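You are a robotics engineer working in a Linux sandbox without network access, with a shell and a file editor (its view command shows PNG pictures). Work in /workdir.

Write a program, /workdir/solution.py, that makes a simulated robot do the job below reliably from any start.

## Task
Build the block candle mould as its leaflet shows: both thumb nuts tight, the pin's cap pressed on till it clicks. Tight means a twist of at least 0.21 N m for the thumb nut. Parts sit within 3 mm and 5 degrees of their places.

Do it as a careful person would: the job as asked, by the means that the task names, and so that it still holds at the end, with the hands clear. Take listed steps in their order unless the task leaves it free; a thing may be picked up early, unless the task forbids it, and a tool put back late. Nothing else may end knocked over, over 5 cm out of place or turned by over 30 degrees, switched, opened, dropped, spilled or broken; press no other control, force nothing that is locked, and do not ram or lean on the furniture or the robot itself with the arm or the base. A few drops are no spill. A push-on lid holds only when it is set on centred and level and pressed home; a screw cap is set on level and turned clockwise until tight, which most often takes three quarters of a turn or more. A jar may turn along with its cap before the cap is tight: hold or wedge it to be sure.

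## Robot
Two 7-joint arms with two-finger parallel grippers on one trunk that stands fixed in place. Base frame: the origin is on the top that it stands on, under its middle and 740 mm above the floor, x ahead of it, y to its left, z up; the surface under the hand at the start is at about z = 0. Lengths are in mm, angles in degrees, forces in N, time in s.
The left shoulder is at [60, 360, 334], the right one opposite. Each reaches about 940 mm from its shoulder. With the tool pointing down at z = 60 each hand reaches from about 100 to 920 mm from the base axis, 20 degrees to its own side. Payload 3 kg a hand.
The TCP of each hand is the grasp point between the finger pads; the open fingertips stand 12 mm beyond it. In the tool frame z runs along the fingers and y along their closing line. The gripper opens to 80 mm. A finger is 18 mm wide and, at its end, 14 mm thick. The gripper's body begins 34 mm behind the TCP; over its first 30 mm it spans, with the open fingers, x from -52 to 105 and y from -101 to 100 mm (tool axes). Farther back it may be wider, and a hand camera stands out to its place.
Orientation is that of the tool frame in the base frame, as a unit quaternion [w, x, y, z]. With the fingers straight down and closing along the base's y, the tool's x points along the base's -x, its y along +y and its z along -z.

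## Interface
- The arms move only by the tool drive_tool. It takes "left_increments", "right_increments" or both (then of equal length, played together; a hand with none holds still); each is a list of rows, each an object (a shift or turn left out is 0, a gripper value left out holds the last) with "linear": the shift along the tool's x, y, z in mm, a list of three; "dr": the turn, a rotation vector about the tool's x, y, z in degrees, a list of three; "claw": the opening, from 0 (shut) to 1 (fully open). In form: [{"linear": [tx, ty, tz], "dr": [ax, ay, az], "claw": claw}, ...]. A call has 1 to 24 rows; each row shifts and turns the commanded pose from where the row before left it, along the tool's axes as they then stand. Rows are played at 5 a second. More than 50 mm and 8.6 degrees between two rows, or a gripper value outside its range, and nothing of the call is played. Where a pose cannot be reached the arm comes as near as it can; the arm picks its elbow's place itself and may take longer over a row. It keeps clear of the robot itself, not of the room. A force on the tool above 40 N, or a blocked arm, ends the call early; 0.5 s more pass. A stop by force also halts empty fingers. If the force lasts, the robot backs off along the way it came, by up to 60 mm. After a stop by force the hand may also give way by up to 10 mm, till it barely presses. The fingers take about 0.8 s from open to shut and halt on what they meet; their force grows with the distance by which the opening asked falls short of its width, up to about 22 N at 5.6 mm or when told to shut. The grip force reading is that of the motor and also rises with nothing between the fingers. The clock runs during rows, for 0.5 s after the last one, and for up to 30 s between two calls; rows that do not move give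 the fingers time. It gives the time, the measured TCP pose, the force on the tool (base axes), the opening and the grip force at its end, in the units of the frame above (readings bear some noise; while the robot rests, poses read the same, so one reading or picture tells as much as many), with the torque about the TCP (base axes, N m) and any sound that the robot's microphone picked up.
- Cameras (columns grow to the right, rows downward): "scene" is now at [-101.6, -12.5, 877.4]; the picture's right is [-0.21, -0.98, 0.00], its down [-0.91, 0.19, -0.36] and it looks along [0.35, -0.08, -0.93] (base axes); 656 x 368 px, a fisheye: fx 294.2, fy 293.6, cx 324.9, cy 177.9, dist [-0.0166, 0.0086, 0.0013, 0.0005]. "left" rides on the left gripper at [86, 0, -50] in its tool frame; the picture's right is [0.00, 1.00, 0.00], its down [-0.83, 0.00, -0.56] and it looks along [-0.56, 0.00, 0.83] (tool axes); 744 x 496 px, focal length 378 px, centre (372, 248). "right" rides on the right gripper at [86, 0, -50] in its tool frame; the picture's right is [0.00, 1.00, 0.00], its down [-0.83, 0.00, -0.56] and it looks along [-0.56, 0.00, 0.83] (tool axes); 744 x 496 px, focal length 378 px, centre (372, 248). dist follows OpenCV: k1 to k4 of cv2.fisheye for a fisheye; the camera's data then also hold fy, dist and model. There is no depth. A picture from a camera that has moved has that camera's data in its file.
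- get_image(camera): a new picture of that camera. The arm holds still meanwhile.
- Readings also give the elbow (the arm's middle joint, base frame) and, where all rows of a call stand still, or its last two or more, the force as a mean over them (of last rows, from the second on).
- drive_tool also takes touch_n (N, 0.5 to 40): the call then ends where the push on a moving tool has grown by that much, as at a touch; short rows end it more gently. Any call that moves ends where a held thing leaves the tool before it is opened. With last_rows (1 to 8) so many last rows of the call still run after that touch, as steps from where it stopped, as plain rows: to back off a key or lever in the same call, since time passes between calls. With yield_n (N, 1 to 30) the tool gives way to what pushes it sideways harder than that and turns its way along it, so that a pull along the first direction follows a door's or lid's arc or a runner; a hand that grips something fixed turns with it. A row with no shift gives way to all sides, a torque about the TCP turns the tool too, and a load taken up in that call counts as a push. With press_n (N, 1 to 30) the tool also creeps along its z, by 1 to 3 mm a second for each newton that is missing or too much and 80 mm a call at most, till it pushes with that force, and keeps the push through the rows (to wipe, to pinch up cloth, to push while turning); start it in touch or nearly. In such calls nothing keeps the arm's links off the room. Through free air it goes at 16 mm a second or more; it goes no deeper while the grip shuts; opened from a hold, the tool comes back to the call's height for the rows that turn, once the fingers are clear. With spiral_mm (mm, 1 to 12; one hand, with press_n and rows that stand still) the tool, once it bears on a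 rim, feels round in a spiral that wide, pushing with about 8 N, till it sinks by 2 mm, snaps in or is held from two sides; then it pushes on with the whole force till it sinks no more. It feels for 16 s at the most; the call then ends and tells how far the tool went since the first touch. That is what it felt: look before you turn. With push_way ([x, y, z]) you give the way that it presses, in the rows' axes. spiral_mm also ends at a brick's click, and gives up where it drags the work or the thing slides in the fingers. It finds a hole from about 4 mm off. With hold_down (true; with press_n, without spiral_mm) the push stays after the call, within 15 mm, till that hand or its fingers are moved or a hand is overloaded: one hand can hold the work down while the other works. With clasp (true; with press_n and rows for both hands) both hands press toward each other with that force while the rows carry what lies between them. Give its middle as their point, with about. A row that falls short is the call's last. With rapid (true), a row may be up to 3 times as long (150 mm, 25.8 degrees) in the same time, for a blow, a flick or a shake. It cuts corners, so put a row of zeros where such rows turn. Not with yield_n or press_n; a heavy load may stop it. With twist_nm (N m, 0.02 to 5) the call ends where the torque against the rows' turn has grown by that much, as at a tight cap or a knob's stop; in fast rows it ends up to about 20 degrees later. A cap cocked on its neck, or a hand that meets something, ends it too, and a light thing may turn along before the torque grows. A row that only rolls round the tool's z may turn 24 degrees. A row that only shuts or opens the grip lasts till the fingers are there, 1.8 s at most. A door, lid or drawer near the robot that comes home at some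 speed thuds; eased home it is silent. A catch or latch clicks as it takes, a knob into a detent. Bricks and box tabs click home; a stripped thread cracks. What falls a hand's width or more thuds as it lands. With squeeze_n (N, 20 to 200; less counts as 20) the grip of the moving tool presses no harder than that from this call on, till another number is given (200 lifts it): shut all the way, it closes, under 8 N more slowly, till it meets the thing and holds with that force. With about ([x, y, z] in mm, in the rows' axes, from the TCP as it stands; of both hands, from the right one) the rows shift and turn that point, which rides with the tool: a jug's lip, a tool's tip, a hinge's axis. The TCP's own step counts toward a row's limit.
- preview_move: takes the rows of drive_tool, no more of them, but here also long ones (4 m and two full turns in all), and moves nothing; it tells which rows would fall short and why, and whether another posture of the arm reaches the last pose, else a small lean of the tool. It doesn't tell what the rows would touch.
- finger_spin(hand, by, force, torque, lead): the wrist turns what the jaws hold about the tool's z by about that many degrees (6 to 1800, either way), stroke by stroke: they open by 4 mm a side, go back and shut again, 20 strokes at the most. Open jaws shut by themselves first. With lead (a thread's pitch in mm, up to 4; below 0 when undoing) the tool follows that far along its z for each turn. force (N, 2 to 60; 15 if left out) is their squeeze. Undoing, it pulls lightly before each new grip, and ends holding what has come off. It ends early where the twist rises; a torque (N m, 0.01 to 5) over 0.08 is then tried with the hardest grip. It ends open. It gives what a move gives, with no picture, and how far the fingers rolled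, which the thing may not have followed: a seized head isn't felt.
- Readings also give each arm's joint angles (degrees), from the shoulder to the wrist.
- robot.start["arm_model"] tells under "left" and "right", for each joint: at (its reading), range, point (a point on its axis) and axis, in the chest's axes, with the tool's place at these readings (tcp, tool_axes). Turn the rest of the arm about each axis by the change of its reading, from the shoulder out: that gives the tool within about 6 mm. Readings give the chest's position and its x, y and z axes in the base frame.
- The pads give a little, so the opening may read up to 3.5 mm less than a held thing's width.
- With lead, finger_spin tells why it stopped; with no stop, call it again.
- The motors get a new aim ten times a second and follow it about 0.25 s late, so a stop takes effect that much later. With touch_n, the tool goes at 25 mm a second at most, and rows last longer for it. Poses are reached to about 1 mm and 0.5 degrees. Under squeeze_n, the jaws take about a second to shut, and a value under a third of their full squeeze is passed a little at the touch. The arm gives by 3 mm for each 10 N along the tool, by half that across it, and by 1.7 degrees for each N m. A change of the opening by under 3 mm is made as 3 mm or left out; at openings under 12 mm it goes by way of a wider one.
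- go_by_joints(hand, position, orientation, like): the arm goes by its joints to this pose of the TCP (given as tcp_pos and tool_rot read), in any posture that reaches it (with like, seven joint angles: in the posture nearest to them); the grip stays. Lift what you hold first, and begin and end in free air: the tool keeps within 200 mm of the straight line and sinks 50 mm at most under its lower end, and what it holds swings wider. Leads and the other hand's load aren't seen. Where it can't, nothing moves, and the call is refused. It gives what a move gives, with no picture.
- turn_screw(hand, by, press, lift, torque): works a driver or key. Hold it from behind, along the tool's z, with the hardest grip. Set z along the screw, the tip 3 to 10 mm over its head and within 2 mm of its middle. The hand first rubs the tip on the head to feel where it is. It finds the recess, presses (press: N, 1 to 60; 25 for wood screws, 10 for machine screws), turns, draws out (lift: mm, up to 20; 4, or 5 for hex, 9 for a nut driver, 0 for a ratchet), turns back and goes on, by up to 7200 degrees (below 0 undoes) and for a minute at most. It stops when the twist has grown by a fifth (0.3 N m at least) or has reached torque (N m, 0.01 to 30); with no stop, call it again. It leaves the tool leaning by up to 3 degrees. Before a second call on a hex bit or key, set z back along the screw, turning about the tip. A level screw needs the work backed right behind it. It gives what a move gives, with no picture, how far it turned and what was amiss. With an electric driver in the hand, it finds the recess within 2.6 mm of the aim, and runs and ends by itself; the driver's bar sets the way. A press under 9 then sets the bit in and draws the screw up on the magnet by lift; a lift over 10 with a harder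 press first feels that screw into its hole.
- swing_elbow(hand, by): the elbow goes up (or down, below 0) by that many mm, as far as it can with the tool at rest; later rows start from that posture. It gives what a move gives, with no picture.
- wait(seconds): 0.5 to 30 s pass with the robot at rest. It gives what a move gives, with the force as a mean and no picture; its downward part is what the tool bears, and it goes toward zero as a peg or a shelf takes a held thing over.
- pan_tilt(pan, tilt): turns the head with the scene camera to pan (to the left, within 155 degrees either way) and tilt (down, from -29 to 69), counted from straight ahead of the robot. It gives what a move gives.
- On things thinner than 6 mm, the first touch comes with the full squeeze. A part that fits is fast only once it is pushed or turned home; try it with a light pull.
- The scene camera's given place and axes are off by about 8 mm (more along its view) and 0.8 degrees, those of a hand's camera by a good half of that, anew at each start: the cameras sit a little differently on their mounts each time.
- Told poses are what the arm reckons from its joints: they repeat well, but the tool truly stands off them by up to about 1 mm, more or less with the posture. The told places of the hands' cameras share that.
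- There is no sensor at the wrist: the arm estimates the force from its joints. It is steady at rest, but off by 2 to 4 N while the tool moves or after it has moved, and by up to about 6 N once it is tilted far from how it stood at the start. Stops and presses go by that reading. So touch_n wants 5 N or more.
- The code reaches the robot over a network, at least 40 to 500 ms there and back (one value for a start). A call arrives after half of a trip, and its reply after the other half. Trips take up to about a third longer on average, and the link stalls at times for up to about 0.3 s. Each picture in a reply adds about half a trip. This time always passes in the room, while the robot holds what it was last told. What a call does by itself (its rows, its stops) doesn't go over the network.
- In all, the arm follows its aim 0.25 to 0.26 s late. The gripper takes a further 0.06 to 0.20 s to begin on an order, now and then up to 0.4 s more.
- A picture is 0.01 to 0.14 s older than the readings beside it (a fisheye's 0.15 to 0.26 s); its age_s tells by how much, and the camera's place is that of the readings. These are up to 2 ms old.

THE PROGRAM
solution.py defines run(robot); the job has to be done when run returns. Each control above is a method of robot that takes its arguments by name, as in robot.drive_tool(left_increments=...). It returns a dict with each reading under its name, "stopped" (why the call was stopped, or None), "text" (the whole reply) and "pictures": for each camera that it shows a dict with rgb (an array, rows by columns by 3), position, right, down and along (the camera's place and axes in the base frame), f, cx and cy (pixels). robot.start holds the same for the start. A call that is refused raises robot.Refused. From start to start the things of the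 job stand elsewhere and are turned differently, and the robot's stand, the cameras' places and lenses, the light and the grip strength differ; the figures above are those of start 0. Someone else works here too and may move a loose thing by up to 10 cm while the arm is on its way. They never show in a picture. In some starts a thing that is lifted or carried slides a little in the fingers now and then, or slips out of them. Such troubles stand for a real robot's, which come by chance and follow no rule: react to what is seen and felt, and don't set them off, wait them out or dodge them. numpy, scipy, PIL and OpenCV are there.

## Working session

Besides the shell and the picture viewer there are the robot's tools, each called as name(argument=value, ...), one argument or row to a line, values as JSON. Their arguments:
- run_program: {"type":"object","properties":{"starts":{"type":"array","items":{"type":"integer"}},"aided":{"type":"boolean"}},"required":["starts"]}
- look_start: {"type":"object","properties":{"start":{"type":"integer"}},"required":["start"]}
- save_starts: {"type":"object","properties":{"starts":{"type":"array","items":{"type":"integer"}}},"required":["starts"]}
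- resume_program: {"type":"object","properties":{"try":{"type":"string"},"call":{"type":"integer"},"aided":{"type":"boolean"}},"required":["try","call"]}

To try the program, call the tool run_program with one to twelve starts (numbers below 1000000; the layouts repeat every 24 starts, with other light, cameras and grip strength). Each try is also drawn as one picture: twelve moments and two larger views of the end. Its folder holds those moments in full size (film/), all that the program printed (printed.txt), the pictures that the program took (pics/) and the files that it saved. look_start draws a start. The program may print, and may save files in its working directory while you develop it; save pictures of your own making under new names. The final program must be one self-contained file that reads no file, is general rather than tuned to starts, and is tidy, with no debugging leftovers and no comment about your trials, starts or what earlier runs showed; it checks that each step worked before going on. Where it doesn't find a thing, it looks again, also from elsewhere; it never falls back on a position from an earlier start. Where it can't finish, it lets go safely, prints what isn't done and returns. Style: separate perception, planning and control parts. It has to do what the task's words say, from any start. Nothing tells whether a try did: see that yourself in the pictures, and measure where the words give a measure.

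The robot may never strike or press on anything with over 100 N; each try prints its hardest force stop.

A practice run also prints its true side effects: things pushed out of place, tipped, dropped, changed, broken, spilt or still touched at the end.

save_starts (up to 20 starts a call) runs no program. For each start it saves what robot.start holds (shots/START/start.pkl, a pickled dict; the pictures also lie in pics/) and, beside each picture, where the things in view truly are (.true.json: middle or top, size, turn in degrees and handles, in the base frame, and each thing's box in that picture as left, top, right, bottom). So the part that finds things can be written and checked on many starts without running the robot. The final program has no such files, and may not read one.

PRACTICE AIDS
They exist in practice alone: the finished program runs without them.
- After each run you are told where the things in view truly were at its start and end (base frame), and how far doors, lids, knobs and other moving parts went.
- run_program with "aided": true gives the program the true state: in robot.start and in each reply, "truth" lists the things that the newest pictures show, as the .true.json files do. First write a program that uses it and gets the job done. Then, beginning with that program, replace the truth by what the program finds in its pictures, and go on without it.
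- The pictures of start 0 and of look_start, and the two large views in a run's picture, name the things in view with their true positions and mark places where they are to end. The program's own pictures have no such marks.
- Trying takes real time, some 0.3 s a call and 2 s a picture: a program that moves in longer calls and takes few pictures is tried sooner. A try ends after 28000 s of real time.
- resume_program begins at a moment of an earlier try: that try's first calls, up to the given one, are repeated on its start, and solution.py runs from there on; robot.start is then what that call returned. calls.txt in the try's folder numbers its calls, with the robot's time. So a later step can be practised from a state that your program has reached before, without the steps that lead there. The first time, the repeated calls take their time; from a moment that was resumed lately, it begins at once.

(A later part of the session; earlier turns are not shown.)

```bash
cd /workdir; cat src/40_arm_model.py src/50_planner.py
```

```text
# ================================================================================================
# Planning
# ================================================================================================

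class ArmModel:
    """Kinematics and rough bulk of one arm. A posture is a row of seven joint readings."""

    # Per joint: the twist and the side step from the joint before, then the step along the axis.
    LINKS = [turn(x=twist) @ shift(aside, 0, along) for twist, aside, along in (
        (0, 0, 0), (-90, 0, 0), (90, 0, 316), (90, 82.5, 0), (-90, -82.5, 384), (90, 0, 0), (90, 88, 207))]
    ZERO = np.array([0, 0, 0, 0, 0, 180, 180.0])
    # Balls (x, y, z, radius) that fill the pedestal and each link; the last link is the tool.
    BALLS = (
        ((0, 0, -295, 76), (-75, 0, -295, 72), (0, 0, -225, 68)),
        ((0, 0, -160, 58), (0, -20, -100, 58), (0, -45, -50, 58), (0, -68, 0, 60)),
        ((0, 0, 68, 60), (0, -50, 45, 58), (0, -100, 20, 58), (0, -160, 0, 58)),
        ((0, 0, -90, 56), (40, 30, -35, 56), (82.5, 55, 0, 56)),
        ((0, 0, 55, 56), (-40, 35, 30, 56), (-82.5, 95, 0, 56)),
        ((0, 0, -230, 56), (0, 45, -180, 44), (0, 75, -125, 34), (0, 85, -65, 34), (0, 75, 0, 52)),
        ((0, 0, 0, 50), (45, 0, 0, 48), (88, 35, 0, 46), (88, -15, 0, 46)),
        ((0, 0, -130, 46), (0, 60, -125, 28), (97, 0, -60, 20), (55, 0, -80, 12), (-38, 0, -57, 22),
         *((0, y, z, 24) for y in (-82, -41, 0, 41, 82) for z in (-54, -88)),
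         (0, -48, -5, 18), (0, 48, -5, 18)),
    )
    LINK_OF = np.concatenate([[k] * len(balls) for k, balls in enumerate(BALLS)])
    RADII = np.array([ball[3] for balls in BALLS for ball in balls], float)
    MAST = np.array([(-30, 0, 30, 58), (15, 0, 95, 34), (-30, 0, 95, 34),
                     *((-45 - 0.09 * z, 0, 110 + z, 26) for z in range(0, 700, 35)),
                     (-130, 0, 880, 90)], float)

    def __init__(self, told, chest):
        self.shoulder = np.array(told['point'][0]) + chest
        self.limits = np.array(told['range'], float)
        side = np.sign(told['axis'][0][2])
        self.sense = np.array([side, 1, side, -1, side, -1, side])

    @classmethod
    def _link(cls, k, angles):
        spin = np.zeros(np.shape(angles) + (4, 4))
        spin[..., 0, 0] = spin[..., 1, 1] = np.cos(angles)
        spin[..., 1, 0] = np.sin(angles)
        spin[..., 0, 1] = -spin[..., 1, 0]
        spin[..., 2, 2] = spin[..., 3, 3] = 1
        return cls.LINKS[k] @ spin

    def frames(self, postures):
        """The frames of the pedestal and the seven links, for rows of postures."""
        angles = np.radians(np.atleast_2d(postures) * self.sense + self.ZERO)
        frames = [np.broadcast_to(shift(*self.shoulder), (len(angles), 4, 4))]
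        for k in range(7):
            frames.append(frames[-1] @ self._link(k, angles[:, k]))
        return frames

    def balls(self, postures):
        return np.concatenate([(frame @ np.c_[np.array(balls)[:, :3], np.ones(len(balls))].T)[:, :3]
                               for frame, balls in zip(self.frames(postures), self.BALLS)],
                              axis=2).transpose(0, 2, 1)

    def postures(self, pose, spacing=2.5):
        """The postures within the joint limits that reach a pose, for a sweep of the last joint."""
        last = np.radians(np.arange(*self.limits[6], spacing) * self.sense[6] + self.ZERO[6])
        wrist = pose @ inverse(self._link(6, last))
        seen = (inverse(wrist) @ np.r_[self.shoulder, 1])[:, :3]
        upper, lower = np.hypot(316, 82.5), np.hypot(384, 82.5)
        with np.errstate(invalid='ignore', divide='ignore'):
            bend = np.arccos(((seen ** 2).sum(1) - upper ** 2 - lower ** 2) / (2 * upper * lower))
            elbow = -bend - np.arctan2(82.5, 316) - np.arctan2(82.5, 384)
            along = inverse(self._link(3, np.nan_to_num(elbow)) @ self._link(4, 0.0)) @ [0, 0, -316, 1]
            roll = np.arcsin(seen[:, 2] / along[:, 0])
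        found = []
        for fifth in (roll, np.pi - roll):
            sixth = (np.arctan2(along[:, 2], along[:, 0] * np.cos(fifth))
                     - np.arctan2(seen[:, 1], seen[:, 0]))
            forearm = self._link(3, elbow) @ self._link(4, fifth) @ self._link(5, sixth)
            ball = wrist[:, :3, :3] @ forearm[:, :3, :3].transpose(0, 2, 1)
            for sign in (1, -1):
                found.append(np.c_[np.arctan2(sign * ball[:, 1, 2], sign * ball[:, 0, 2]),
                                   sign * np.arccos(np.clip(ball[:, 2, 2], -1, 1)),
                                   np.arctan2(sign * ball[:, 2, 1], -sign * ball[:, 2, 0]),
                                   elbow, fifth, sixth, last])
        middle = self.limits.mean(axis=1)
        found = (np.degrees(np.concatenate(found)) - self.ZERO) * self.sense
        found = (found - middle + 180) % 360 - 180 + middle
        return found[self.slack(found).min(axis=1) >= 0]

    def jacobians(self, postures):
        """The tool's poses, and how they move with each joint: mm per radian, and radians times 200."""
        frames = np.stack(self.frames(postures)[1:], axis=1)
        axes = frames[..., :3, 2] * self.sense[:, None]
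        moves = np.cross(axes, frames[:, -1:, :3, 3] - frames[..., :3, 3])
        return frames[:, -1], np.concatenate([moves, 200 * axes], axis=2).transpose(0, 2, 1)

    def follow(self, postures, poses):
        """The postures that lead through close poses with the least motion; not a number where none does."""
        chain = []
        for pose in poses:
            for _ in range(2):
                now, jacobians = self.jacobians(np.nan_to_num(postures))
                spin = pose[:3, :3] @ now[:, :3, :3].transpose(0, 2, 1)
                error = np.c_[pose[:3, 3] - now[:, :3, 3], 100 * (spin - spin.transpose(0, 2, 1))[:, [2, 0, 1], [1, 2, 0]]]
                across = jacobians.transpose(0, 2, 1)
                change = across @ np.linalg.solve(jacobians @ across + np.eye(6), error[..., None])
                postures = postures + np.degrees(change[..., 0])
            postures = np.where(np.abs(error).max(axis=1, keepdims=True) < 5, postures, np.nan)
            chain.append(postures)
        return np.array(chain)

    def slack(self, postures):
        """How far each joint is from its nearer limit."""
        return np.minimum(postures - self.limits[:, 0], self.limits[:, 1] - postures)

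    @staticmethod
    def _gap(centres, radii, others, other_radii):
        spans = np.linalg.norm(centres[:, :, None] - others[:, None], axis=-1)
        return (spans - radii[:, None] - other_radii).min(axis=(1, 2))

    def own_gap(self, balls):
        """The least gap between the far links and the arm's own near links or the mast."""
        hand, near, moving = self.LINK_OF >= 6, self.LINK_OF <= 2, self.LINK_OF >= 3
        forearm, foot = self.LINK_OF == 5, self.LINK_OF <= 1
        return np.min([
            self._gap(balls[:, hand], self.RADII[hand], balls[:, near], self.RADII[near]),
            self._gap(balls[:, forearm], self.RADII[forearm], balls[:, foot], self.RADII[foot]),
            self._gap(balls[:, moving], self.RADII[moving], self.MAST[None, :, :3], self.MAST[:, 3])],
            axis=0)

    def gap_to_arm(self, balls, other):
        return self._gap(balls, self.RADII, other, self.RADII)


class Clutter:
    """Points on the skins of the things that an arm has to keep clear of."""

    def __init__(self, things, others):
        self.points = np.concatenate([[(0, 0, -999)], others,
                                      *(carry(thing.pose, thing.kind.shape.skin) for thing in things)])
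        self.tree = cKDTree(self.points[::3])

    def distance(self, points):
        return np.minimum(self.tree.query(points, distance_upper_bound=150)[0], 150)

    def near(self, pose, reach):
        """The points within a level reach of a pose."""
        return self.points[np.linalg.norm(self.points[:, :2] - pose[:2, 3], axis=1) < reach]


class Scene:
    """What the program knows of the things on the table. A part in a hand is not among them."""

    def __init__(self):
        self.things, self.table = [], None
        self.strangers = np.zeros((0, 3))  # points on things that are no part of the job

    def all_of(self, kind):
        return [thing for thing in self.things if thing.kind is kind]

    def blockers(self, *without):
        return [(thing.pose, thing.kind.shape.solids) for thing in self.things if thing not in without]

    def clutter(self, without=None, filled=()):
        """The clutter without one thing, as it will be once some more seats are filled."""
        coming = [Thing(seat.kind, seat.pose) for seat in filled]
        return Clutter([thing for thing in self.things if thing is not without] + coming, self.strangers)

    def free_slots(self, kind):
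        slots = [slot for rack in self.all_of(RACK) for slot in rack_slots(rack) if slot.kind is kind]
        return [slot for slot in slots if all(apart(slot.pose, thing.pose) > 10 for thing in self.things)]


@dataclass(eq=False)
class Route:
    """A way between a gate high over the table and a pose for work, from which it rises straight up."""
    side: str
    gate: np.ndarray
    above: np.ndarray
    lifted: np.ndarray
    work: np.ndarray
    posture: np.ndarray  # at the gate
    cost: float


@dataclass(eq=False)
class Move:
    """How one arm takes a part to a seat."""
    thing: Thing
    hold: Hold
    fetch: Route
    seat: Seat
    twin: np.ndarray
    drop: float
    bring: Route
    cost: float


GATE_HEIGHT = 330.0
ROOM = box((-400, 720), (-1000, 560), (12, 1400))  # the arms stay within this
PARKED = {'left': upright(300, 370, 540) @ FINGERS_DOWN, 'right': upright(250, -590, 540, -45) @ FINGERS_DOWN}
ARM_COSTS = {'right': 0.0, 'left': 2.0}
STROKE = 60.0  # how far a nut is turned in one grip
# How a route may bow on its way up: a step and a tilt toward a bearing, which is 0 away from the shoulder.
BOWS = ((0, 0, 0), (45, 0, 0), (0, 15, 0), (90, 0, 0), (-45, 0, 0), (40, 15, 70), (40, 15, -70), (-90, 0, 0),
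        (0, -15, 0))


def gap_to_solids(points, pose, solids):
    """The least distance from some points to each of some boxes at a pose, up to 10 mm."""
    local = (points - pose[:3, 3]) @ pose[:3, :3]
    near = ((local > solids[:, 0].min(axis=0) - 10) & (local < solids[:, 1].max(axis=0) + 10)).all(axis=1)
    return box_distance(local[near], solids).min(axis=0, initial=10)


def hand_is_clear(points, poses, opening):
    solids = hand_solids(opening)
    needed = np.where(np.arange(len(solids)) < 6, 0.8, 4.0)
    for pose in poses:
        lowest = pose[2, 3] + (solids * pose[2, :3]).min(axis=1).sum(axis=1)
        if (lowest < needed).any() or (
                gap_to_solids(points[points[:, 2] > lowest.min() - 5], pose, solids) < needed).any():
            return False
    return True


def opening_for(hold, taking):
    return min(80.0, max(hold.width + (16 if taking else 8), 13))


def stroke_poses(axis, start, angle=STROKE):
    """The poses of a tool that turns a nut clockwise about an upright axis."""
    pivot = shift(*axis[:3, 3])
    return [pivot @ turn(z=-turned) @ inverse(pivot) @ start for turned in np.linspace(0, angle, int(abs(angle) / 7.6) + 2)]


class Planner:
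    """Chooses the arm, the hold and the arm's postures for each move of a part."""

    def __init__(self, scene, models):
        self.scene, self.models = scene, models
        self.refused = []  # the routes that the robot said it can't follow
        self.parked = {}
        for side, model in models.items():
            postures = model.postures(PARKED[side])
            plain = [yaw_of(PARKED[side] @ FINGERS_DOWN), 0, 0]
            self.parked[side] = postures[np.abs(postures[:, [0, 2, 4]] - plain).sum(axis=1).argmin()]
        self.other_arm = {side: models[other].balls(self.parked[other])
                          for side, other in itertools.permutations(models)}

    def gaps(self, side, postures, clutter):
        """For each posture, the arm's gaps to its own body, to the other arm and to the room's things."""
        model = self.models[side]
        balls = model.balls(postures)
        links = (model.LINK_OF >= 3) & (model.LINK_OF <= 6)
        room = np.minimum(-box_distance(balls[:, links], [ROOM])[..., 0], clutter.distance(balls[:, links]))
        return np.c_[model.own_gap(balls), model.gap_to_arm(balls, self.other_arm[side]),
                     (room - model.RADII[links]).min(axis=1)]

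    def strain(self, side, postures, clutter):
        """How awkward each posture is; infinite where the arm is at a limit or too near anything."""
        model, strain = self.models[side], np.full(len(postures), np.inf)
        usable = np.nan_to_num(model.slack(postures).min(axis=1)) >= 1.5
        if usable.any():
            postures = postures[usable]
            agility = np.linalg.svd(model.jacobians(postures)[1], compute_uv=False)[:, -1]
            margins = np.c_[model.slack(postures) / 15, (agility - 15) / 50,
                            (self.gaps(side, postures, clutter) - [20, 20, 0]) / [46, 46, 25]]
            costs = 4 * (np.clip(1 - margins, 0, 1) ** 2).sum(axis=1) + np.abs(postures[:, [2, 4]]).sum(axis=1) / 300
            strain[usable] = np.where(margins.min(axis=1) > 0, costs, np.inf)
        return strain

    def stances(self, side, pose, clutter):
        """The usable postures for a pose, easiest first, and their strains."""
        postures = self.models[side].postures(pose)
        strain = self.strain(side, postures, clutter)
        order = np.argsort(strain)[:np.isfinite(strain).sum()]
        return postures[order], strain[order]

    def trace(self, side, starts, poses, clutter):
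        """Follows poses from several postures. Gives the last postures and the cost of each way."""
        model = self.models[side]
        chain = model.follow(starts, poses)
        worst = self.strain(side, chain[::-2].reshape(-1, 7), clutter).reshape(-1, len(starts)).max(axis=0)
        cramped = np.nan_to_num(model.slack(chain)).min(axis=(0, 2)) < 8
        return chain[-1], 0.3 * worst + 2.5 * cramped

    def sweep_is_clear(self, side, start, end, clutter, load):
        """Whether the arm and its load stay in free air while the joints turn evenly."""
        model = self.models[side]
        postures = np.linspace(start, end, int(np.abs(end - start).max() / 4) + 2)
        hand, tools = model.LINK_OF == 7, model.frames(postures)[-1]
        gaps = [*(self.gaps(side, postures, clutter) - [14, 14, 0]).T,
                (clutter.distance(model.balls(postures)[:, hand]) - model.RADII[hand]).min(axis=1),
                tools[:, 2, 3] - GATE_HEIGHT + 60]
        if load is not None:
            gaps.append(clutter.distance([carry(tool, load) for tool in tools]).min(axis=1))
        return all(gap.min() >= min(12, gap[0], gap[-1]) - 1 for gap in gaps)

    def way(self, side, start, end, load=None):
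        """Postures that lead from one posture in free air to another. The load is a held part's points."""
        clutter = self.scene.clutter()
        if self.sweep_is_clear(side, start, end, clutter, load):
            return [end]
        chance = np.random.default_rng(0)
        for spread in (20, 35, 55):
            vias = start + chance.uniform(0.2, 0.8, (1500, 1)) * (end - start) + chance.normal(0, spread, (1500, 7))
            tools = self.models[side].frames(vias)[-1]
            vias = vias[(tools[:, 2, 3] > GATE_HEIGHT) & (tools[:, 2, 2] < -0.4)]
            vias = vias[self.strain(side, vias, clutter) < 5]
            vias = sorted(vias, key=lambda via: np.linalg.norm(via - start) + np.linalg.norm(via - end))[:30]
            firsts = [via for via in vias if self.sweep_is_clear(side, start, via, clutter, load)]
            lasts = [via for via in vias if self.sweep_is_clear(side, via, end, clutter, load)]
            for first, last in sorted(itertools.product(firsts, lasts), key=lambda pair: pair[0] is not pair[1]):
                if self.sweep_is_clear(side, first, last, clutter, load):
                    return [first, end] if first is last else [first, last, end]
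        return None

    def route(self, side, kind, hold, work, rise, opening, clutter, limit=np.inf, stroke=()):
        """The easiest route by which a hand gets to a part and away again, with it or without, or None.

        The stroke is a row of poses that the hand has to go through from the pose for work.
        """
        model, near = self.models[side], clutter.near(work, 300)
        if not hand_is_clear(near, [work, *stroke], opening):
            return None
        starts, strain = self.stances(side, work, clutter)
        lifted = between(work, shift(z=rise) @ work, 12)
        if not len(starts) or strain[0] > limit or not hand_is_clear(near, lifted, opening):
            return None
        some = np.unique((np.linspace(0, 1, 26) ** 1.5 * (len(starts) - 1)).astype(int))
        strain = strain[some] + (2 * self.trace(side, starts[some], stroke, clutter)[1] if stroke else 0)
        starts = model.follow(starts[some], lifted[::-2][::-1])[-1]
        usable = np.isfinite(strain + self.strain(side, starts, clutter))
        starts, strain, best = starts[usable], strain[usable], None
        with_part = np.r_[near, carry(work @ inverse(hold.pose), kind.shape.skin)]
        outward = np.degrees(np.arctan2(*(work[:2, 3] - model.shoulder[:2])[::-1]))
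        for step, tilt, bearing in BOWS if usable.any() else ():
            pivot = upright(*lifted[-1][:3, 3], outward + bearing)
            above = pivot @ shift(step, 0, 40) @ turn(y=tilt) @ inverse(pivot) @ lifted[-1]
            gate = shift(z=max(GATE_HEIGHT - above[2, 3], 1)) @ above
            way = between(lifted[-1], above, 15) + between(above, gate, 30)
            if hand_is_clear(with_part, way, opening) and all(
                    gap_to_solids(near, pose @ inverse(hold.pose), kind.shape.solids).min() > 3 for pose in way):
                ends, costs = self.trace(side, starts, way, clutter)
                costs += strain + abs(step) / 150 + abs(tilt) / 25 + self.doubt(side, work, ends)
                if costs.min() < (np.inf if best is None else best.cost):
                    best = Route(side, gate, above, lifted[-1], work, ends[costs.argmin()], costs.min())
                if costs.min() < strain.min() + 1:
                    break
        return best

    def doubt(self, side, work, postures):
        """What it costs more to try a route like some that were refused."""
        costs = np.zeros(len(postures))
        for route in self.refused:
            off = as_step(inverse(route.work) @ work)
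            if route.side == side and np.linalg.norm(off[:3]) < 20 and np.linalg.norm(off[3:]) < 30:
                same = (np.abs(postures - route.posture).max(axis=1) < 20) & (np.abs(off).max() < 3)
                costs += np.where(same, np.inf, 1.5)
        return costs

    def direct(self, thing, seats, grip=None, filled=()):
        """The easiest move of a part to one of the seats in one hold, or None.

        With a grip, the part is in that hand already. The move is made once some more seats are filled.
        """
        clutter, kind, routes, best = self.scene.clutter(thing, filled), thing.kind, {}, None

        def route(side, hold, work, rise, opening, limit):
            key = side, rise, opening, *work.round(2).ravel()
            if key not in routes:
                routes[key] = self.route(side, kind, hold, work, rise, opening, clutter, limit)
            return routes[key]

        options = [(grip.side, grip.hold)] if grip else itertools.product(ARM_COSTS, kind.holds)
        for side, hold in sorted(options, key=lambda option: ARM_COSTS[option[0]] + option[1].cost):
            spent = ARM_COSTS[side] + hold.cost
            limit = np.inf if best is None else best.cost - spent - 0.8
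            if limit < 0:
                break
            ends, fetch = list(self.ends(seats, hold, clutter)), None
            if ends and not grip:
                rise = 6 if hold.rough else 25
                fetch = route(side, hold, thing.pose @ hold.pose, rise, opening_for(hold, True), 2 * limit)
                if fetch is None:
                    continue
                spent += 0.5 * fetch.cost
            for seat, twin, drop, work in ends:
                bring = route(side, hold, work, seat.depth - drop + 16, opening_for(hold, False), limit)
                cost = np.inf if bring is None else spent + bring.cost + drop / 25
                if cost < (np.inf if best is None else best.cost):
                    best = Move(thing, hold, fetch, seat, twin, drop, bring, cost)
        return best

    @staticmethod
    def ends(seats, hold, clutter):
        """The ways in which the hand has room to set a part on a seat: with the least drop for each twin."""
        for seat in seats:
            near = clutter.near(seat.pose, 300)
            for twin in () if hold.rough and seat.on else seat.kind.twins:
                for drop in seat.drops:
                    work = shift(z=drop) @ seat.pose @ twin @ hold.pose
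                    if hand_is_clear(near, [work], opening_for(hold, False)):
                        yield seat, twin, drop, work
                        break

    def free_spots(self, thing, filled=()):
        """Where a part can be set down: in the rack, or on bare table where the arms have most room."""
        if thing.kind in RACKED:
            return self.scene.free_slots(thing.kind)
        clutter = self.scene.clutter(thing, filled)
        radius = np.linalg.norm(thing.kind.shape.corners[:, :2], axis=1).max()
        spots = lattice(20, 180, 500, 0) + [320, -200, 0]
        spots = spots[(self.scene.table.room(spots) > radius + 8) & (clutter.distance(spots) > radius + 15)]
        reach = np.linalg.norm(spots[:, :2] - self.models['right'].shoulder[:2], axis=1)
        merit = (clutter.distance(spots + [0, 0, 90]) + np.minimum(clutter.distance(spots), 70)
                 - np.maximum(np.abs(reach - 440) - 130, 0))
        chosen = []
        for spot in spots[np.argsort(-merit)]:
            if len(chosen) < 8 and all(np.linalg.norm(spot - other) > 60 for other in chosen):
                chosen.append(spot)
        return [Seat(thing.kind, upright(*spot, yaw), 0) for spot in chosen
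                for yaw in np.arange(0, thing.kind.period or 1, 45)]

    def relay(self, thing, seats, grip=None, filled=()):
        """A move that sets a part down where a direct move can take it to one of the seats, or None."""
        best, found = None, dict(vars(thing))
        for spot in self.free_spots(thing, filled):
            thing.put(spot.pose)
            second = self.direct(thing, seats, None, filled)
            vars(thing).update(found)
            first = second and self.direct(thing, [spot], grip)
            if first:
                first.cost += second.cost + 3
                if best is None or first.cost < best.cost:
                    best = first
                if second.cost < 6:
                    break
        return best

    def move(self, things, seats, grip=None):
        """The next move toward having one of some parts on one of some seats, or None."""
        moves = [self.direct(thing, seats, grip) for thing in things]
        if not any(move and move.cost < 12 for move in moves):
            moves += [self.relay(thing, seats, grip) for thing in things]
        return min(filter(None, moves), key=lambda move: move.cost, default=None)

    def access(self, part, place, choices, turning=False):
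        """The easiest of some holds for work on a part that is built in, and the route to it."""
        clutter, best, least = self.scene.clutter(part), None, np.inf
        for side, hold in itertools.product(ARM_COSTS, choices):
            spent, work = ARM_COSTS[side] + hold.cost, place @ hold.pose
            if not hold.rough and spent < least:
                route = self.route(side, part.kind, hold, work, 30, opening_for(hold, False), clutter, least - spent,
                                   stroke_poses(place, work)[1:] if turning else ())
                if route and spent + route.cost < least:
                    best, least = (hold, route), spent + route.cost
        if best is None:
            raise Trouble(f'neither arm has room to work on the {part.kind.name}')
        return best
```

```bash
cd /workdir; cat src/60_control.py src/70_lookout.py
```

```text
# ================================================================================================
# Control
# ================================================================================================

class Refusal(Trouble):
    """The robot would not carry out a motion; nothing has moved."""


class Link:
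    """The connection to the robot. It keeps the latest readings and counts the clicks that were heard."""

    def __init__(self, robot):
        self.robot, self.readings, self.clicks = robot, robot.start, 0

    def call(self, name, **arguments):
        try:
            reply = getattr(self.robot, name)(**arguments)
        except self.robot.Refused as refusal:
            raise Refusal(f'{name} was refused: {refusal}') from None
        if 'clock' in reply:
            self.readings = reply
        sounds = ' '.join(line for line in reply['text'].splitlines() if line.startswith('heard'))
        self.clicks += 'snap' in sounds or 'click' in sounds
        return reply


def camera_pose(picture):
    pose = shift(*picture['position'])
    pose[:3, :3] = Rotation.from_matrix(np.c_[picture['right'], picture['down'], picture['along']]).as_matrix()
    return pose


def tool_pose(readings, side):
    pose = shift(*readings[f'{side}_tcp_pos'])
    pose[:3, :3] = Rotation.from_quat(np.roll(readings[f'{side}_tool_rot'], -1)).as_matrix()
    return pose


def rows_through(poses):
    """The rows that take the tool from the first pose through the others."""
    steps = [as_step(inverse(start) @ end) for start, end in zip(poses, poses[1:])]
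    return [{'linear': step[:3].tolist(), 'dr': step[3:].tolist()} for step in steps]


def claw(opening):
    return {'claw': float(np.clip(opening / 80, 0, 1))}


class Arm:
    """One arm with its gripper and its camera."""

    def __init__(self, link, side, model, told_mount):
        self.link, self.side, self.model = link, side, model
        self.told_mount, self.mount, self.calibrated = told_mount, told_mount, False
        self.grip = None

    def reading(self, name):
        return np.array(self.link.readings[f'{self.side}_{name}'], float)

    @property
    def tool(self):
        return tool_pose(self.link.readings, self.side)

    @property
    def opening(self):
        return float(self.reading('gripper_width'))

    def look(self):
        picture = self.link.call('get_image', camera=self.side)['pictures'][self.side]
        view = View(picture, camera_pose(picture) @ inverse(self.told_mount), self.mount, self.opening)
        return view if self.grip is None else self.grip.watch(view)

    def play(self, rows, **options):
        return self.link.call('drive_tool', **{f'{self.side}_increments': rows}, **options)

    def drive(self, poses, **options):
        """Moves the tool through poses, one to a row. Gives why it was stopped, or None."""
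        rows = rows_through([self.tool, *poses])
        for first in range(0, len(rows), 24):
            stopped = self.play(rows[first:first + 24], **options)['stopped']
            if stopped:
                return stopped
        return None

    def can_reach(self, poses):
        rows = rows_through([self.tool, *poses])
        return 'fall short' not in self.link.call('preview_move', **{f'{self.side}_increments': rows})['text']

    def glide(self, goal, pace=12.0, **options):
        """Moves the tool in a straight line through free air and lets it come to rest."""
        for _ in range(2):
            stopped = self.drive([*between(self.tool, goal, pace, 5), goal], **options)
            if stopped:
                raise Trouble(f'the {self.side} hand was stopped: {stopped}')
            if is_near(self.tool, goal, 2, 1.5):
                return
        if not is_near(self.tool, goal, 4, 2.5):
            raise Trouble(f'the {self.side} hand fell short of its aim')

    def approach(self, pose, points, within=0.35):
        """Comes down onto a pose, anew till some points of the tool's frame are plumb over their aims.

        The joints stick on short steps, so each correction is made on a way up and down again.
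        """
        for _ in range(6):
            miss = np.linalg.norm((carry(self.tool, points) - carry(pose, points))[:, :2], axis=1).max()
            if miss <= within:
                break
            aim = self.tool @ nudge((1 if miss > 1 else 0.7) * as_step(inverse(self.tool) @ pose))
            self.drive([shift(z=height) @ aim for height in (3, 6, 4, 2, 0)])

    def lower(self, depth, pace=2.0, **options):
        """Moves the aim straight down, or up for a depth below 0. Gives why it was stopped, or None."""
        return self.drive(between(self.tool, shift(z=-depth) @ self.tool, pace), **options)

    def sink(self, height, pace=2.0, **options):
        """Moves straight down to a height and eases off if it is held up. Gives how far above that it is."""
        stopped = self.lower(self.tool[2, 3] - height, pace, **options)
        short = self.tool[2, 3] - height
        if short > 1.5 and not stopped:
            self.lower(1 - short)
        return short

    def feel(self, reach, force):
        """Presses down and feels round in a spiral for a hole."""
        self.play([{}] * 2, press_n=force, spiral_mm=reach, push_way=(-self.tool[2, :3]).tolist())

    def press(self, height, force):
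        """Presses down in short steps, no lower than a height, till something clicks, and eases off."""
        clicks, idle, aim = self.link.clicks, self.reading('wrist_force')[2], self.tool[2, 3]
        while self.link.clicks == clicks and self.reading('wrist_force')[2] - idle < force and aim > height - 25:
            aim -= 1.2
            if self.lower(1.2):
                return
            if self.tool[2, 3] < height:
                break
        self.lower(min(aim - self.tool[2, 3], 0), 4)

    def swing(self, posture):
        pose = self.model.frames(posture)[-1][0]
        quaternion = np.roll(Rotation.from_matrix(pose[:3, :3]).as_quat(), 1)
        reply = self.link.call('go_by_joints', hand=self.side, position=pose[:3, 3].tolist(),
                               orientation=quaternion.tolist(), like=posture.tolist())
        if reply['stopped']:
            raise Trouble(f'the {self.side} arm was stopped: {reply["stopped"]}')

    def open(self, opening):
        self.play([claw(opening), {}])

    def shut(self):
        self.open(0)


class Wrench:
    """Turns a nut clockwise with the hardest grip, stroke by stroke, from the pose that the hand has."""

    def __init__(self, arm, axis, opening):
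        self.arm, self.axis, self.start, self.opening = arm, axis, arm.tool, opening

    def stroke(self, **options):
        """Grips, turns, lets go and turns back. Gives whether a twist ended the turn."""
        arm, poses = self.arm, stroke_poses(self.axis, self.start)
        poses = [shift(z=-down) @ pose for down, pose in zip(np.linspace(0, 0.7, len(poses)), poses)]
        if not is_near(arm.tool, self.start, 1.8, 2):
            arm.glide(self.start)
        stopped = arm.play([claw(0), *rows_through(poses)], **options)['stopped']
        width, push = arm.opening, np.linalg.norm(arm.reading('wrist_force'))
        log('  stroke', options, stopped, width, round(push), round(yaw_of(self.start @ inverse(arm.tool))))
        if stopped:
            poses = [*stroke_poses(self.axis, self.start, yaw_of(self.start @ inverse(arm.tool)))[:-1], arm.tool]
        arm.play([claw(self.opening), *rows_through(poses[::-1])])
        if push > 22 or abs(width - 26.5) > 3:
            raise Trouble(f'the grip on a nut was {width:.0f} mm wide and pushed with {push:.0f} N')
        return bool(stopped)

    def tighten(self, gap, twist):
        """Runs the nut down through a gap and draws it on till the fingers slip. Gives whether it took the twist."""
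        for _ in range(int((gap - 0.6) / LEAD * 360 / STROKE)):
            self.stroke()
        felt = []
        while len(felt) < 20 and sum(felt[-4:]) < 3:
            felt.append(self.stroke(twist_nm=twist))
        for _ in range(3):
            self.stroke()
        return sum(felt[-4:]) >= 3


class Pilot:
    """Takes the arms through free air and along routes. One arm works while the other is parked."""

    def __init__(self, arms, planner):
        self.arms, self.planner, self.working, self.route = arms, planner, arms['right'], None

    def begin(self):
        for arm in self.arms.values():
            arm.glide(shift(-60, 0, max(400 - arm.tool[2, 3], 0)) @ arm.tool, pace=30)
        self.arms['left'].swing(self.planner.parked['left'])

    def park(self):
        self.travel(self.working, self.planner.parked[self.working.side])

    def travel(self, arm, posture):
        if self.working is not arm:
            self.park()
            self.working = arm
        start = arm.reading('joint angles')
        load = arm.grip and carry(arm.grip.pose, arm.grip.thing.kind.shape.skin[::5])
        way = self.planner.way(arm.side, start, posture, load)
        if way is None:
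            raise Refusal(f'there is no free way for the {arm.side} arm')
        for end in way:
            for stage in np.linspace(start, end, int(np.abs(end - start)[:6].max() / 70) + 2)[1:]:
                self.swing(arm, start, stage)
                start = stage

    def swing(self, arm, start, end, splits=2):
        """A swing by the joints. One that the robot refuses is made in halves."""
        try:
            arm.swing(end)
        except Refusal:
            if not splits:
                raise
            self.swing(arm, start, (start + end) / 2, splits - 1)
            self.swing(arm, (start + end) / 2, end, splits - 1)

    def enter(self, route, stroke=()):
        """Goes to a route's gate and has the robot check the way down from there and up again."""
        arm, way = self.arms[route.side], [route.above, route.lifted, route.work, *stroke]
        try:
            self.travel(arm, route.posture)
            arm.play([{}])
            if not arm.can_reach([*way, *way[-2::-1], route.gate]):
                raise Refusal(f'the {arm.side} arm would fall short on its way down')
        except Refusal:
            self.planner.refused.append(route)
            raise
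        self.route = route

    def leave(self, until='gate'):
        """Goes straight up and then back along the route that was entered, if any."""
        arm, route = self.working, self.route
        if route is not None:
            rise = route.lifted[2, 3] - arm.tool[2, 3]
            if rise > 2:
                arm.glide(shift(z=rise) @ arm.tool, pace=6)
            if arm.tool[2, 3] < route.above[2, 3] - 5:
                arm.glide(route.above)
            if until == 'gate':
                arm.glide(route.gate, pace=20)
                self.route = None


# Points on the table for pictures from above, each with the yaw of the hand; the later rounds look from elsewhere.
OVERVIEWS = (((350, -430, 0), (350, -60, 0)), ((270, -560, -40), (260, -150, 30)), ((300, -330, 25), (380, -620, 0)))
LOOSE = ((BASE, 1), (RACK, 1), (FRAME, 1), (BAR, 1), (PAD, 1), (NUT, 2), (CAP, 1))
UNCALIBRATED = (7, 7, 5, 1, 1, 2)  # how far off a camera may show a thing before its place on the hand is known


def slacks(thing):
    """How far off its place a thing may seem to stand if it was left alone, and how far if it was nudged."""
    yaw = np.degrees(0.3 / np.linalg.norm(thing.kind.shape.corners[:, :2], axis=1).max()) if thing.kind.period else 0.01
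    if thing.on is None:
        return np.array([1, 1, 0.3, 0.05, 0.05, yaw]), np.array([4, 4, 0.7, 0.1, 0.1, 10 * yaw])
    lean = 1.5 if thing.kind is PIN else 0.4
    return np.array([0.6, 0.6, 0.4, lean, lean, yaw]), np.array([1.5, 1.5, 2.5, 3, 3, 3 * yaw])


class Lookout:
    """Takes pictures and keeps the scene up to date."""

    def __init__(self, scene, planner, pilot):
        self.scene, self.planner, self.pilot = scene, planner, pilot

    def look_at(self, arm, target, distance, yaw, pitch):
        """A picture of a point from so far away, or None where the arm can't go there."""
        pose = shift(*target) @ turn(z=yaw) @ FINGERS_DOWN @ turn(y=pitch)
        pose = pose @ shift(*-carry(arm.told_mount, [0, 0, distance]))
        postures, strain = self.planner.stances(arm.side, pose, self.scene.clutter())
        if not len(postures) or strain[0] > 4:
            return None
        try:
            self.pilot.travel(arm, postures[0])
        except Refusal:
            return None
        arm.play([{}])
        return arm.look()

    def overview(self, places):
        views = [self.look_at(self.pilot.arms['right'], (x, y, 0), 600, yaw, 34) for x, y, yaw in places]
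        return list(filter(None, views))

    def calibrate(self, arm, thing):
        """Finds where the arm's camera truly sits, from pictures of a large thing from many sides."""
        facing = np.degrees(np.arctan2(*(thing.pose[:2, 3] - arm.model.shoulder[:2])[::-1]))
        shape, blockers, views, poses = thing.kind.shape, self.scene.blockers(thing), [], []
        for yaw, pitch in ((0, 34), (0, 8), (70, 12), (70, 34), (140, 30), (-70, 34), (-70, 12), (-120, 30), (0, 55)):
            view = self.look_at(arm, carry(thing.pose, [0, 0, 20]), 400, facing + yaw, pitch)
            if view:
                seen = track([view], shape, thing.pose, UNCALIBRATED, blockers)
                if seen.support > 0.6:
                    views.append(view)
                    poses.append(seen.pose)
        if len(views) < 4:
            raise Trouble(f'the {arm.side} camera has too few clear pictures of the {thing.kind.name}')
        arm.mount, miss = true_mount(views, shape, poses, blockers)
        log('calibrated', arm.side, len(views), round(miss, 2), as_step(inverse(arm.told_mount) @ arm.mount).round(2))
        arm.calibrated = True
        for view in views:
            view.mount = arm.mount
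        pose = track(views, shape, thing.pose, UNCALIBRATED, blockers).pose
        log('  at', as_step(pose).round(2))
        thing.put(upright(*pose[:2, 3], 0, yaw_of(pose)))

    def survey(self):
        """Calibrates the right camera and finds all the things of the job."""
        arm, views = self.pilot.arms['right'], []
        for places in OVERVIEWS:
            views += self.overview(places)
            if not arm.calibrated:
                seen = best_of(seen for view in views for seen in Table([view]).find(BASE, ()))
                if seen.support < 0.6:
                    continue
                self.scene.things = [Thing(BASE, seen.pose)]
                self.calibrate(arm, self.scene.things[0])
                for view in views:
                    view.mount = arm.mount
            self.scene.table = Table(views)
            for kind, count in LOOSE:
                for _ in range(count - len(self.scene.all_of(kind))):
                    self.discover(kind)
            if not self.missing():
                self.note_surroundings()
                return
        raise Trouble(f'no picture shows the {" or the ".join(self.missing())}')

    def missing(self):
        return [kind.name for kind, count in LOOSE if len(self.scene.all_of(kind)) < count]

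    def search(self, kind, where=None):
        """The pose of a thing that lies on the table and is none of the known things, or None."""
        others = self.scene.all_of(kind)
        seen = best_of(seen for seen in self.scene.table.find(kind, self.scene.blockers(), where)
                       if all(apart(seen.pose, other.pose) > 20 for other in others))
        log('search', kind.name, as_step(seen.pose).round(1), round(seen.support, 2))
        return seen.pose if seen.support > 0.45 else None

    def discover(self, kind):
        pose = self.search(kind)
        if pose is not None:
            thing, views = Thing(kind, pose), self.scene.table.views
            self.scene.things.append(thing)
            for slot in rack_slots(thing) if kind is RACK else ():
                rivals = [other for other in rack_slots(thing) if np.allclose(other.place, slot.place)]
                if slot.kind is max(rivals, key=lambda other: paint_merit(views, other.kind, other.pose)[0]).kind:
                    self.scene.things.append(Thing(slot.kind, slot.place, thing))

    def note_surroundings(self):
        """Adds what the arms must keep clear of: the frame's rest, the leaflets and any other things."""
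        scene, table = self.scene, self.scene.table
        frame, bar = scene.all_of(FRAME)[0].pose, scene.all_of(BAR)[0].pose
        side = np.sign(carry(inverse(frame), bar[:3, 3])[1])
        scene.things.append(Thing(REST, upright(*carry(frame, [0, 26 * side, 0])[:2], 0, yaw_of(frame))))
        back = table.covered[table.covered[:, 0] > 430]
        back = back[table.room(back - [18, 0, 0]) > 0]
        for seen in table.find(LEAFLET, scene.blockers(), back, (-102, -78)):
            if len(scene.all_of(LEAFLET)) < 2 and all(apart(seen.pose, other.pose) > 400 for other in scene.all_of(LEAFLET)):
                scene.things.append(Thing(LEAFLET, seen.pose))
                log('leaflet', seen.pose[:3, 3].round(), round(yaw_of(seen.pose)), round(seen.support, 2))
        scene.strangers = table.strangers(scene.clutter())

    def follow(self, views, thing):
        """Corrects a thing's pose by some pictures. Gives whether they show it, or None if it is out of sight."""
        seen, moved = find_again(views, thing.kind.shape, thing.anchor, *slacks(thing), self.scene.blockers(thing))
        if seen.points < 20:
            return None
        if seen.support < (0.55 if thing.on is None else 0.4):
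            return False
        if moved:
            log('  MOVED', thing.kind.name, as_step(inverse(thing.anchor) @ seen.pose))
            thing.put(seen.pose, thing.on)
        thing.drift = inverse(thing.anchor) @ seen.pose
        return True

    def confirm(self, views, *things):
        """Follows some things, each after what it stands on. The latest picture has to show them, too."""
        for thing in dict.fromkeys(other for thing in things for other in (thing.on, thing) if other):
            if self.follow(views, thing) is False or (len(views) > 1 and not self.shows(views[-1], thing)):
                raise Trouble(f'the {thing.kind.name} is not seen where it should be')

    def shows(self, view, thing):
        seen = fit([view], thing.kind.shape, thing.pose, thing.pose, slacks(thing)[0], self.scene.blockers(thing), (2, 1.5))
        return seen.points < 20 or seen.support > 0.35

    def gauge(self, views, part, place, most):
        """How high a part stands over a place on its stud, from nothing up to the most."""
        seen = track(views, part.kind.shape, shift(z=most / 2) @ place, np.array([0.4, 0.4, most / 3, 0.1, 0.1, 0.01]),
                     self.scene.blockers(part))
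        if seen.support < 0.4:
            raise Trouble(f'the {part.kind.name} is not seen on its stud')
        part.put(seen.pose, part.on)
        log('  gauge', round(seen.pose[2, 3] - place[2, 3], 2))
        return seen.pose[2, 3] - place[2, 3]

    def look_round(self):
        """Looks at the whole table again and finds the things that have been moved."""
        scene, views = self.scene, []
        lost = [thing for thing in scene.things if thing.on is None and thing.kind in dict(LOOSE)]
        for places in OVERVIEWS:
            views += self.overview(places)
            scene.table = Table(views)
            lost = [thing for thing in lost if not self.follow(views, thing)]
            for thing in list(lost):
                known = scene.things
                load = [other for other in known if other.on is thing]
                scene.things = [other for other in known if other not in lost and other.on not in lost]
                pose = self.search_loaded(thing, load) if load else self.search(thing.kind)
                scene.things = known
                if pose is not None:
                    twin = max(thing.kind.twins, key=lambda twin: np.trace(inverse(thing.pose) @ pose @ twin))
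                    print(f'The {thing.kind.name} is now {apart(pose, thing.pose):.0f} mm from where it was.')
                    thing.put(pose @ twin)
                    lost.remove(thing)
            if not lost:
                return
        raise Trouble(f'no picture shows the {lost[0].kind.name} any more')

    def search_loaded(self, thing, load):
        """The pose of a thing that was moved a little way with parts on it, or None."""
        shape = thing.kind.shape.joined([(part.kind.shape, part.place) for part in load])
        seen = self.scene.table.find_near(shape, thing.pose, self.scene.blockers())
        log('search loaded', thing.kind.name, as_step(seen.pose).round(1), round(seen.support, 2))
        return seen.pose if seen.support > 0.45 else None
```

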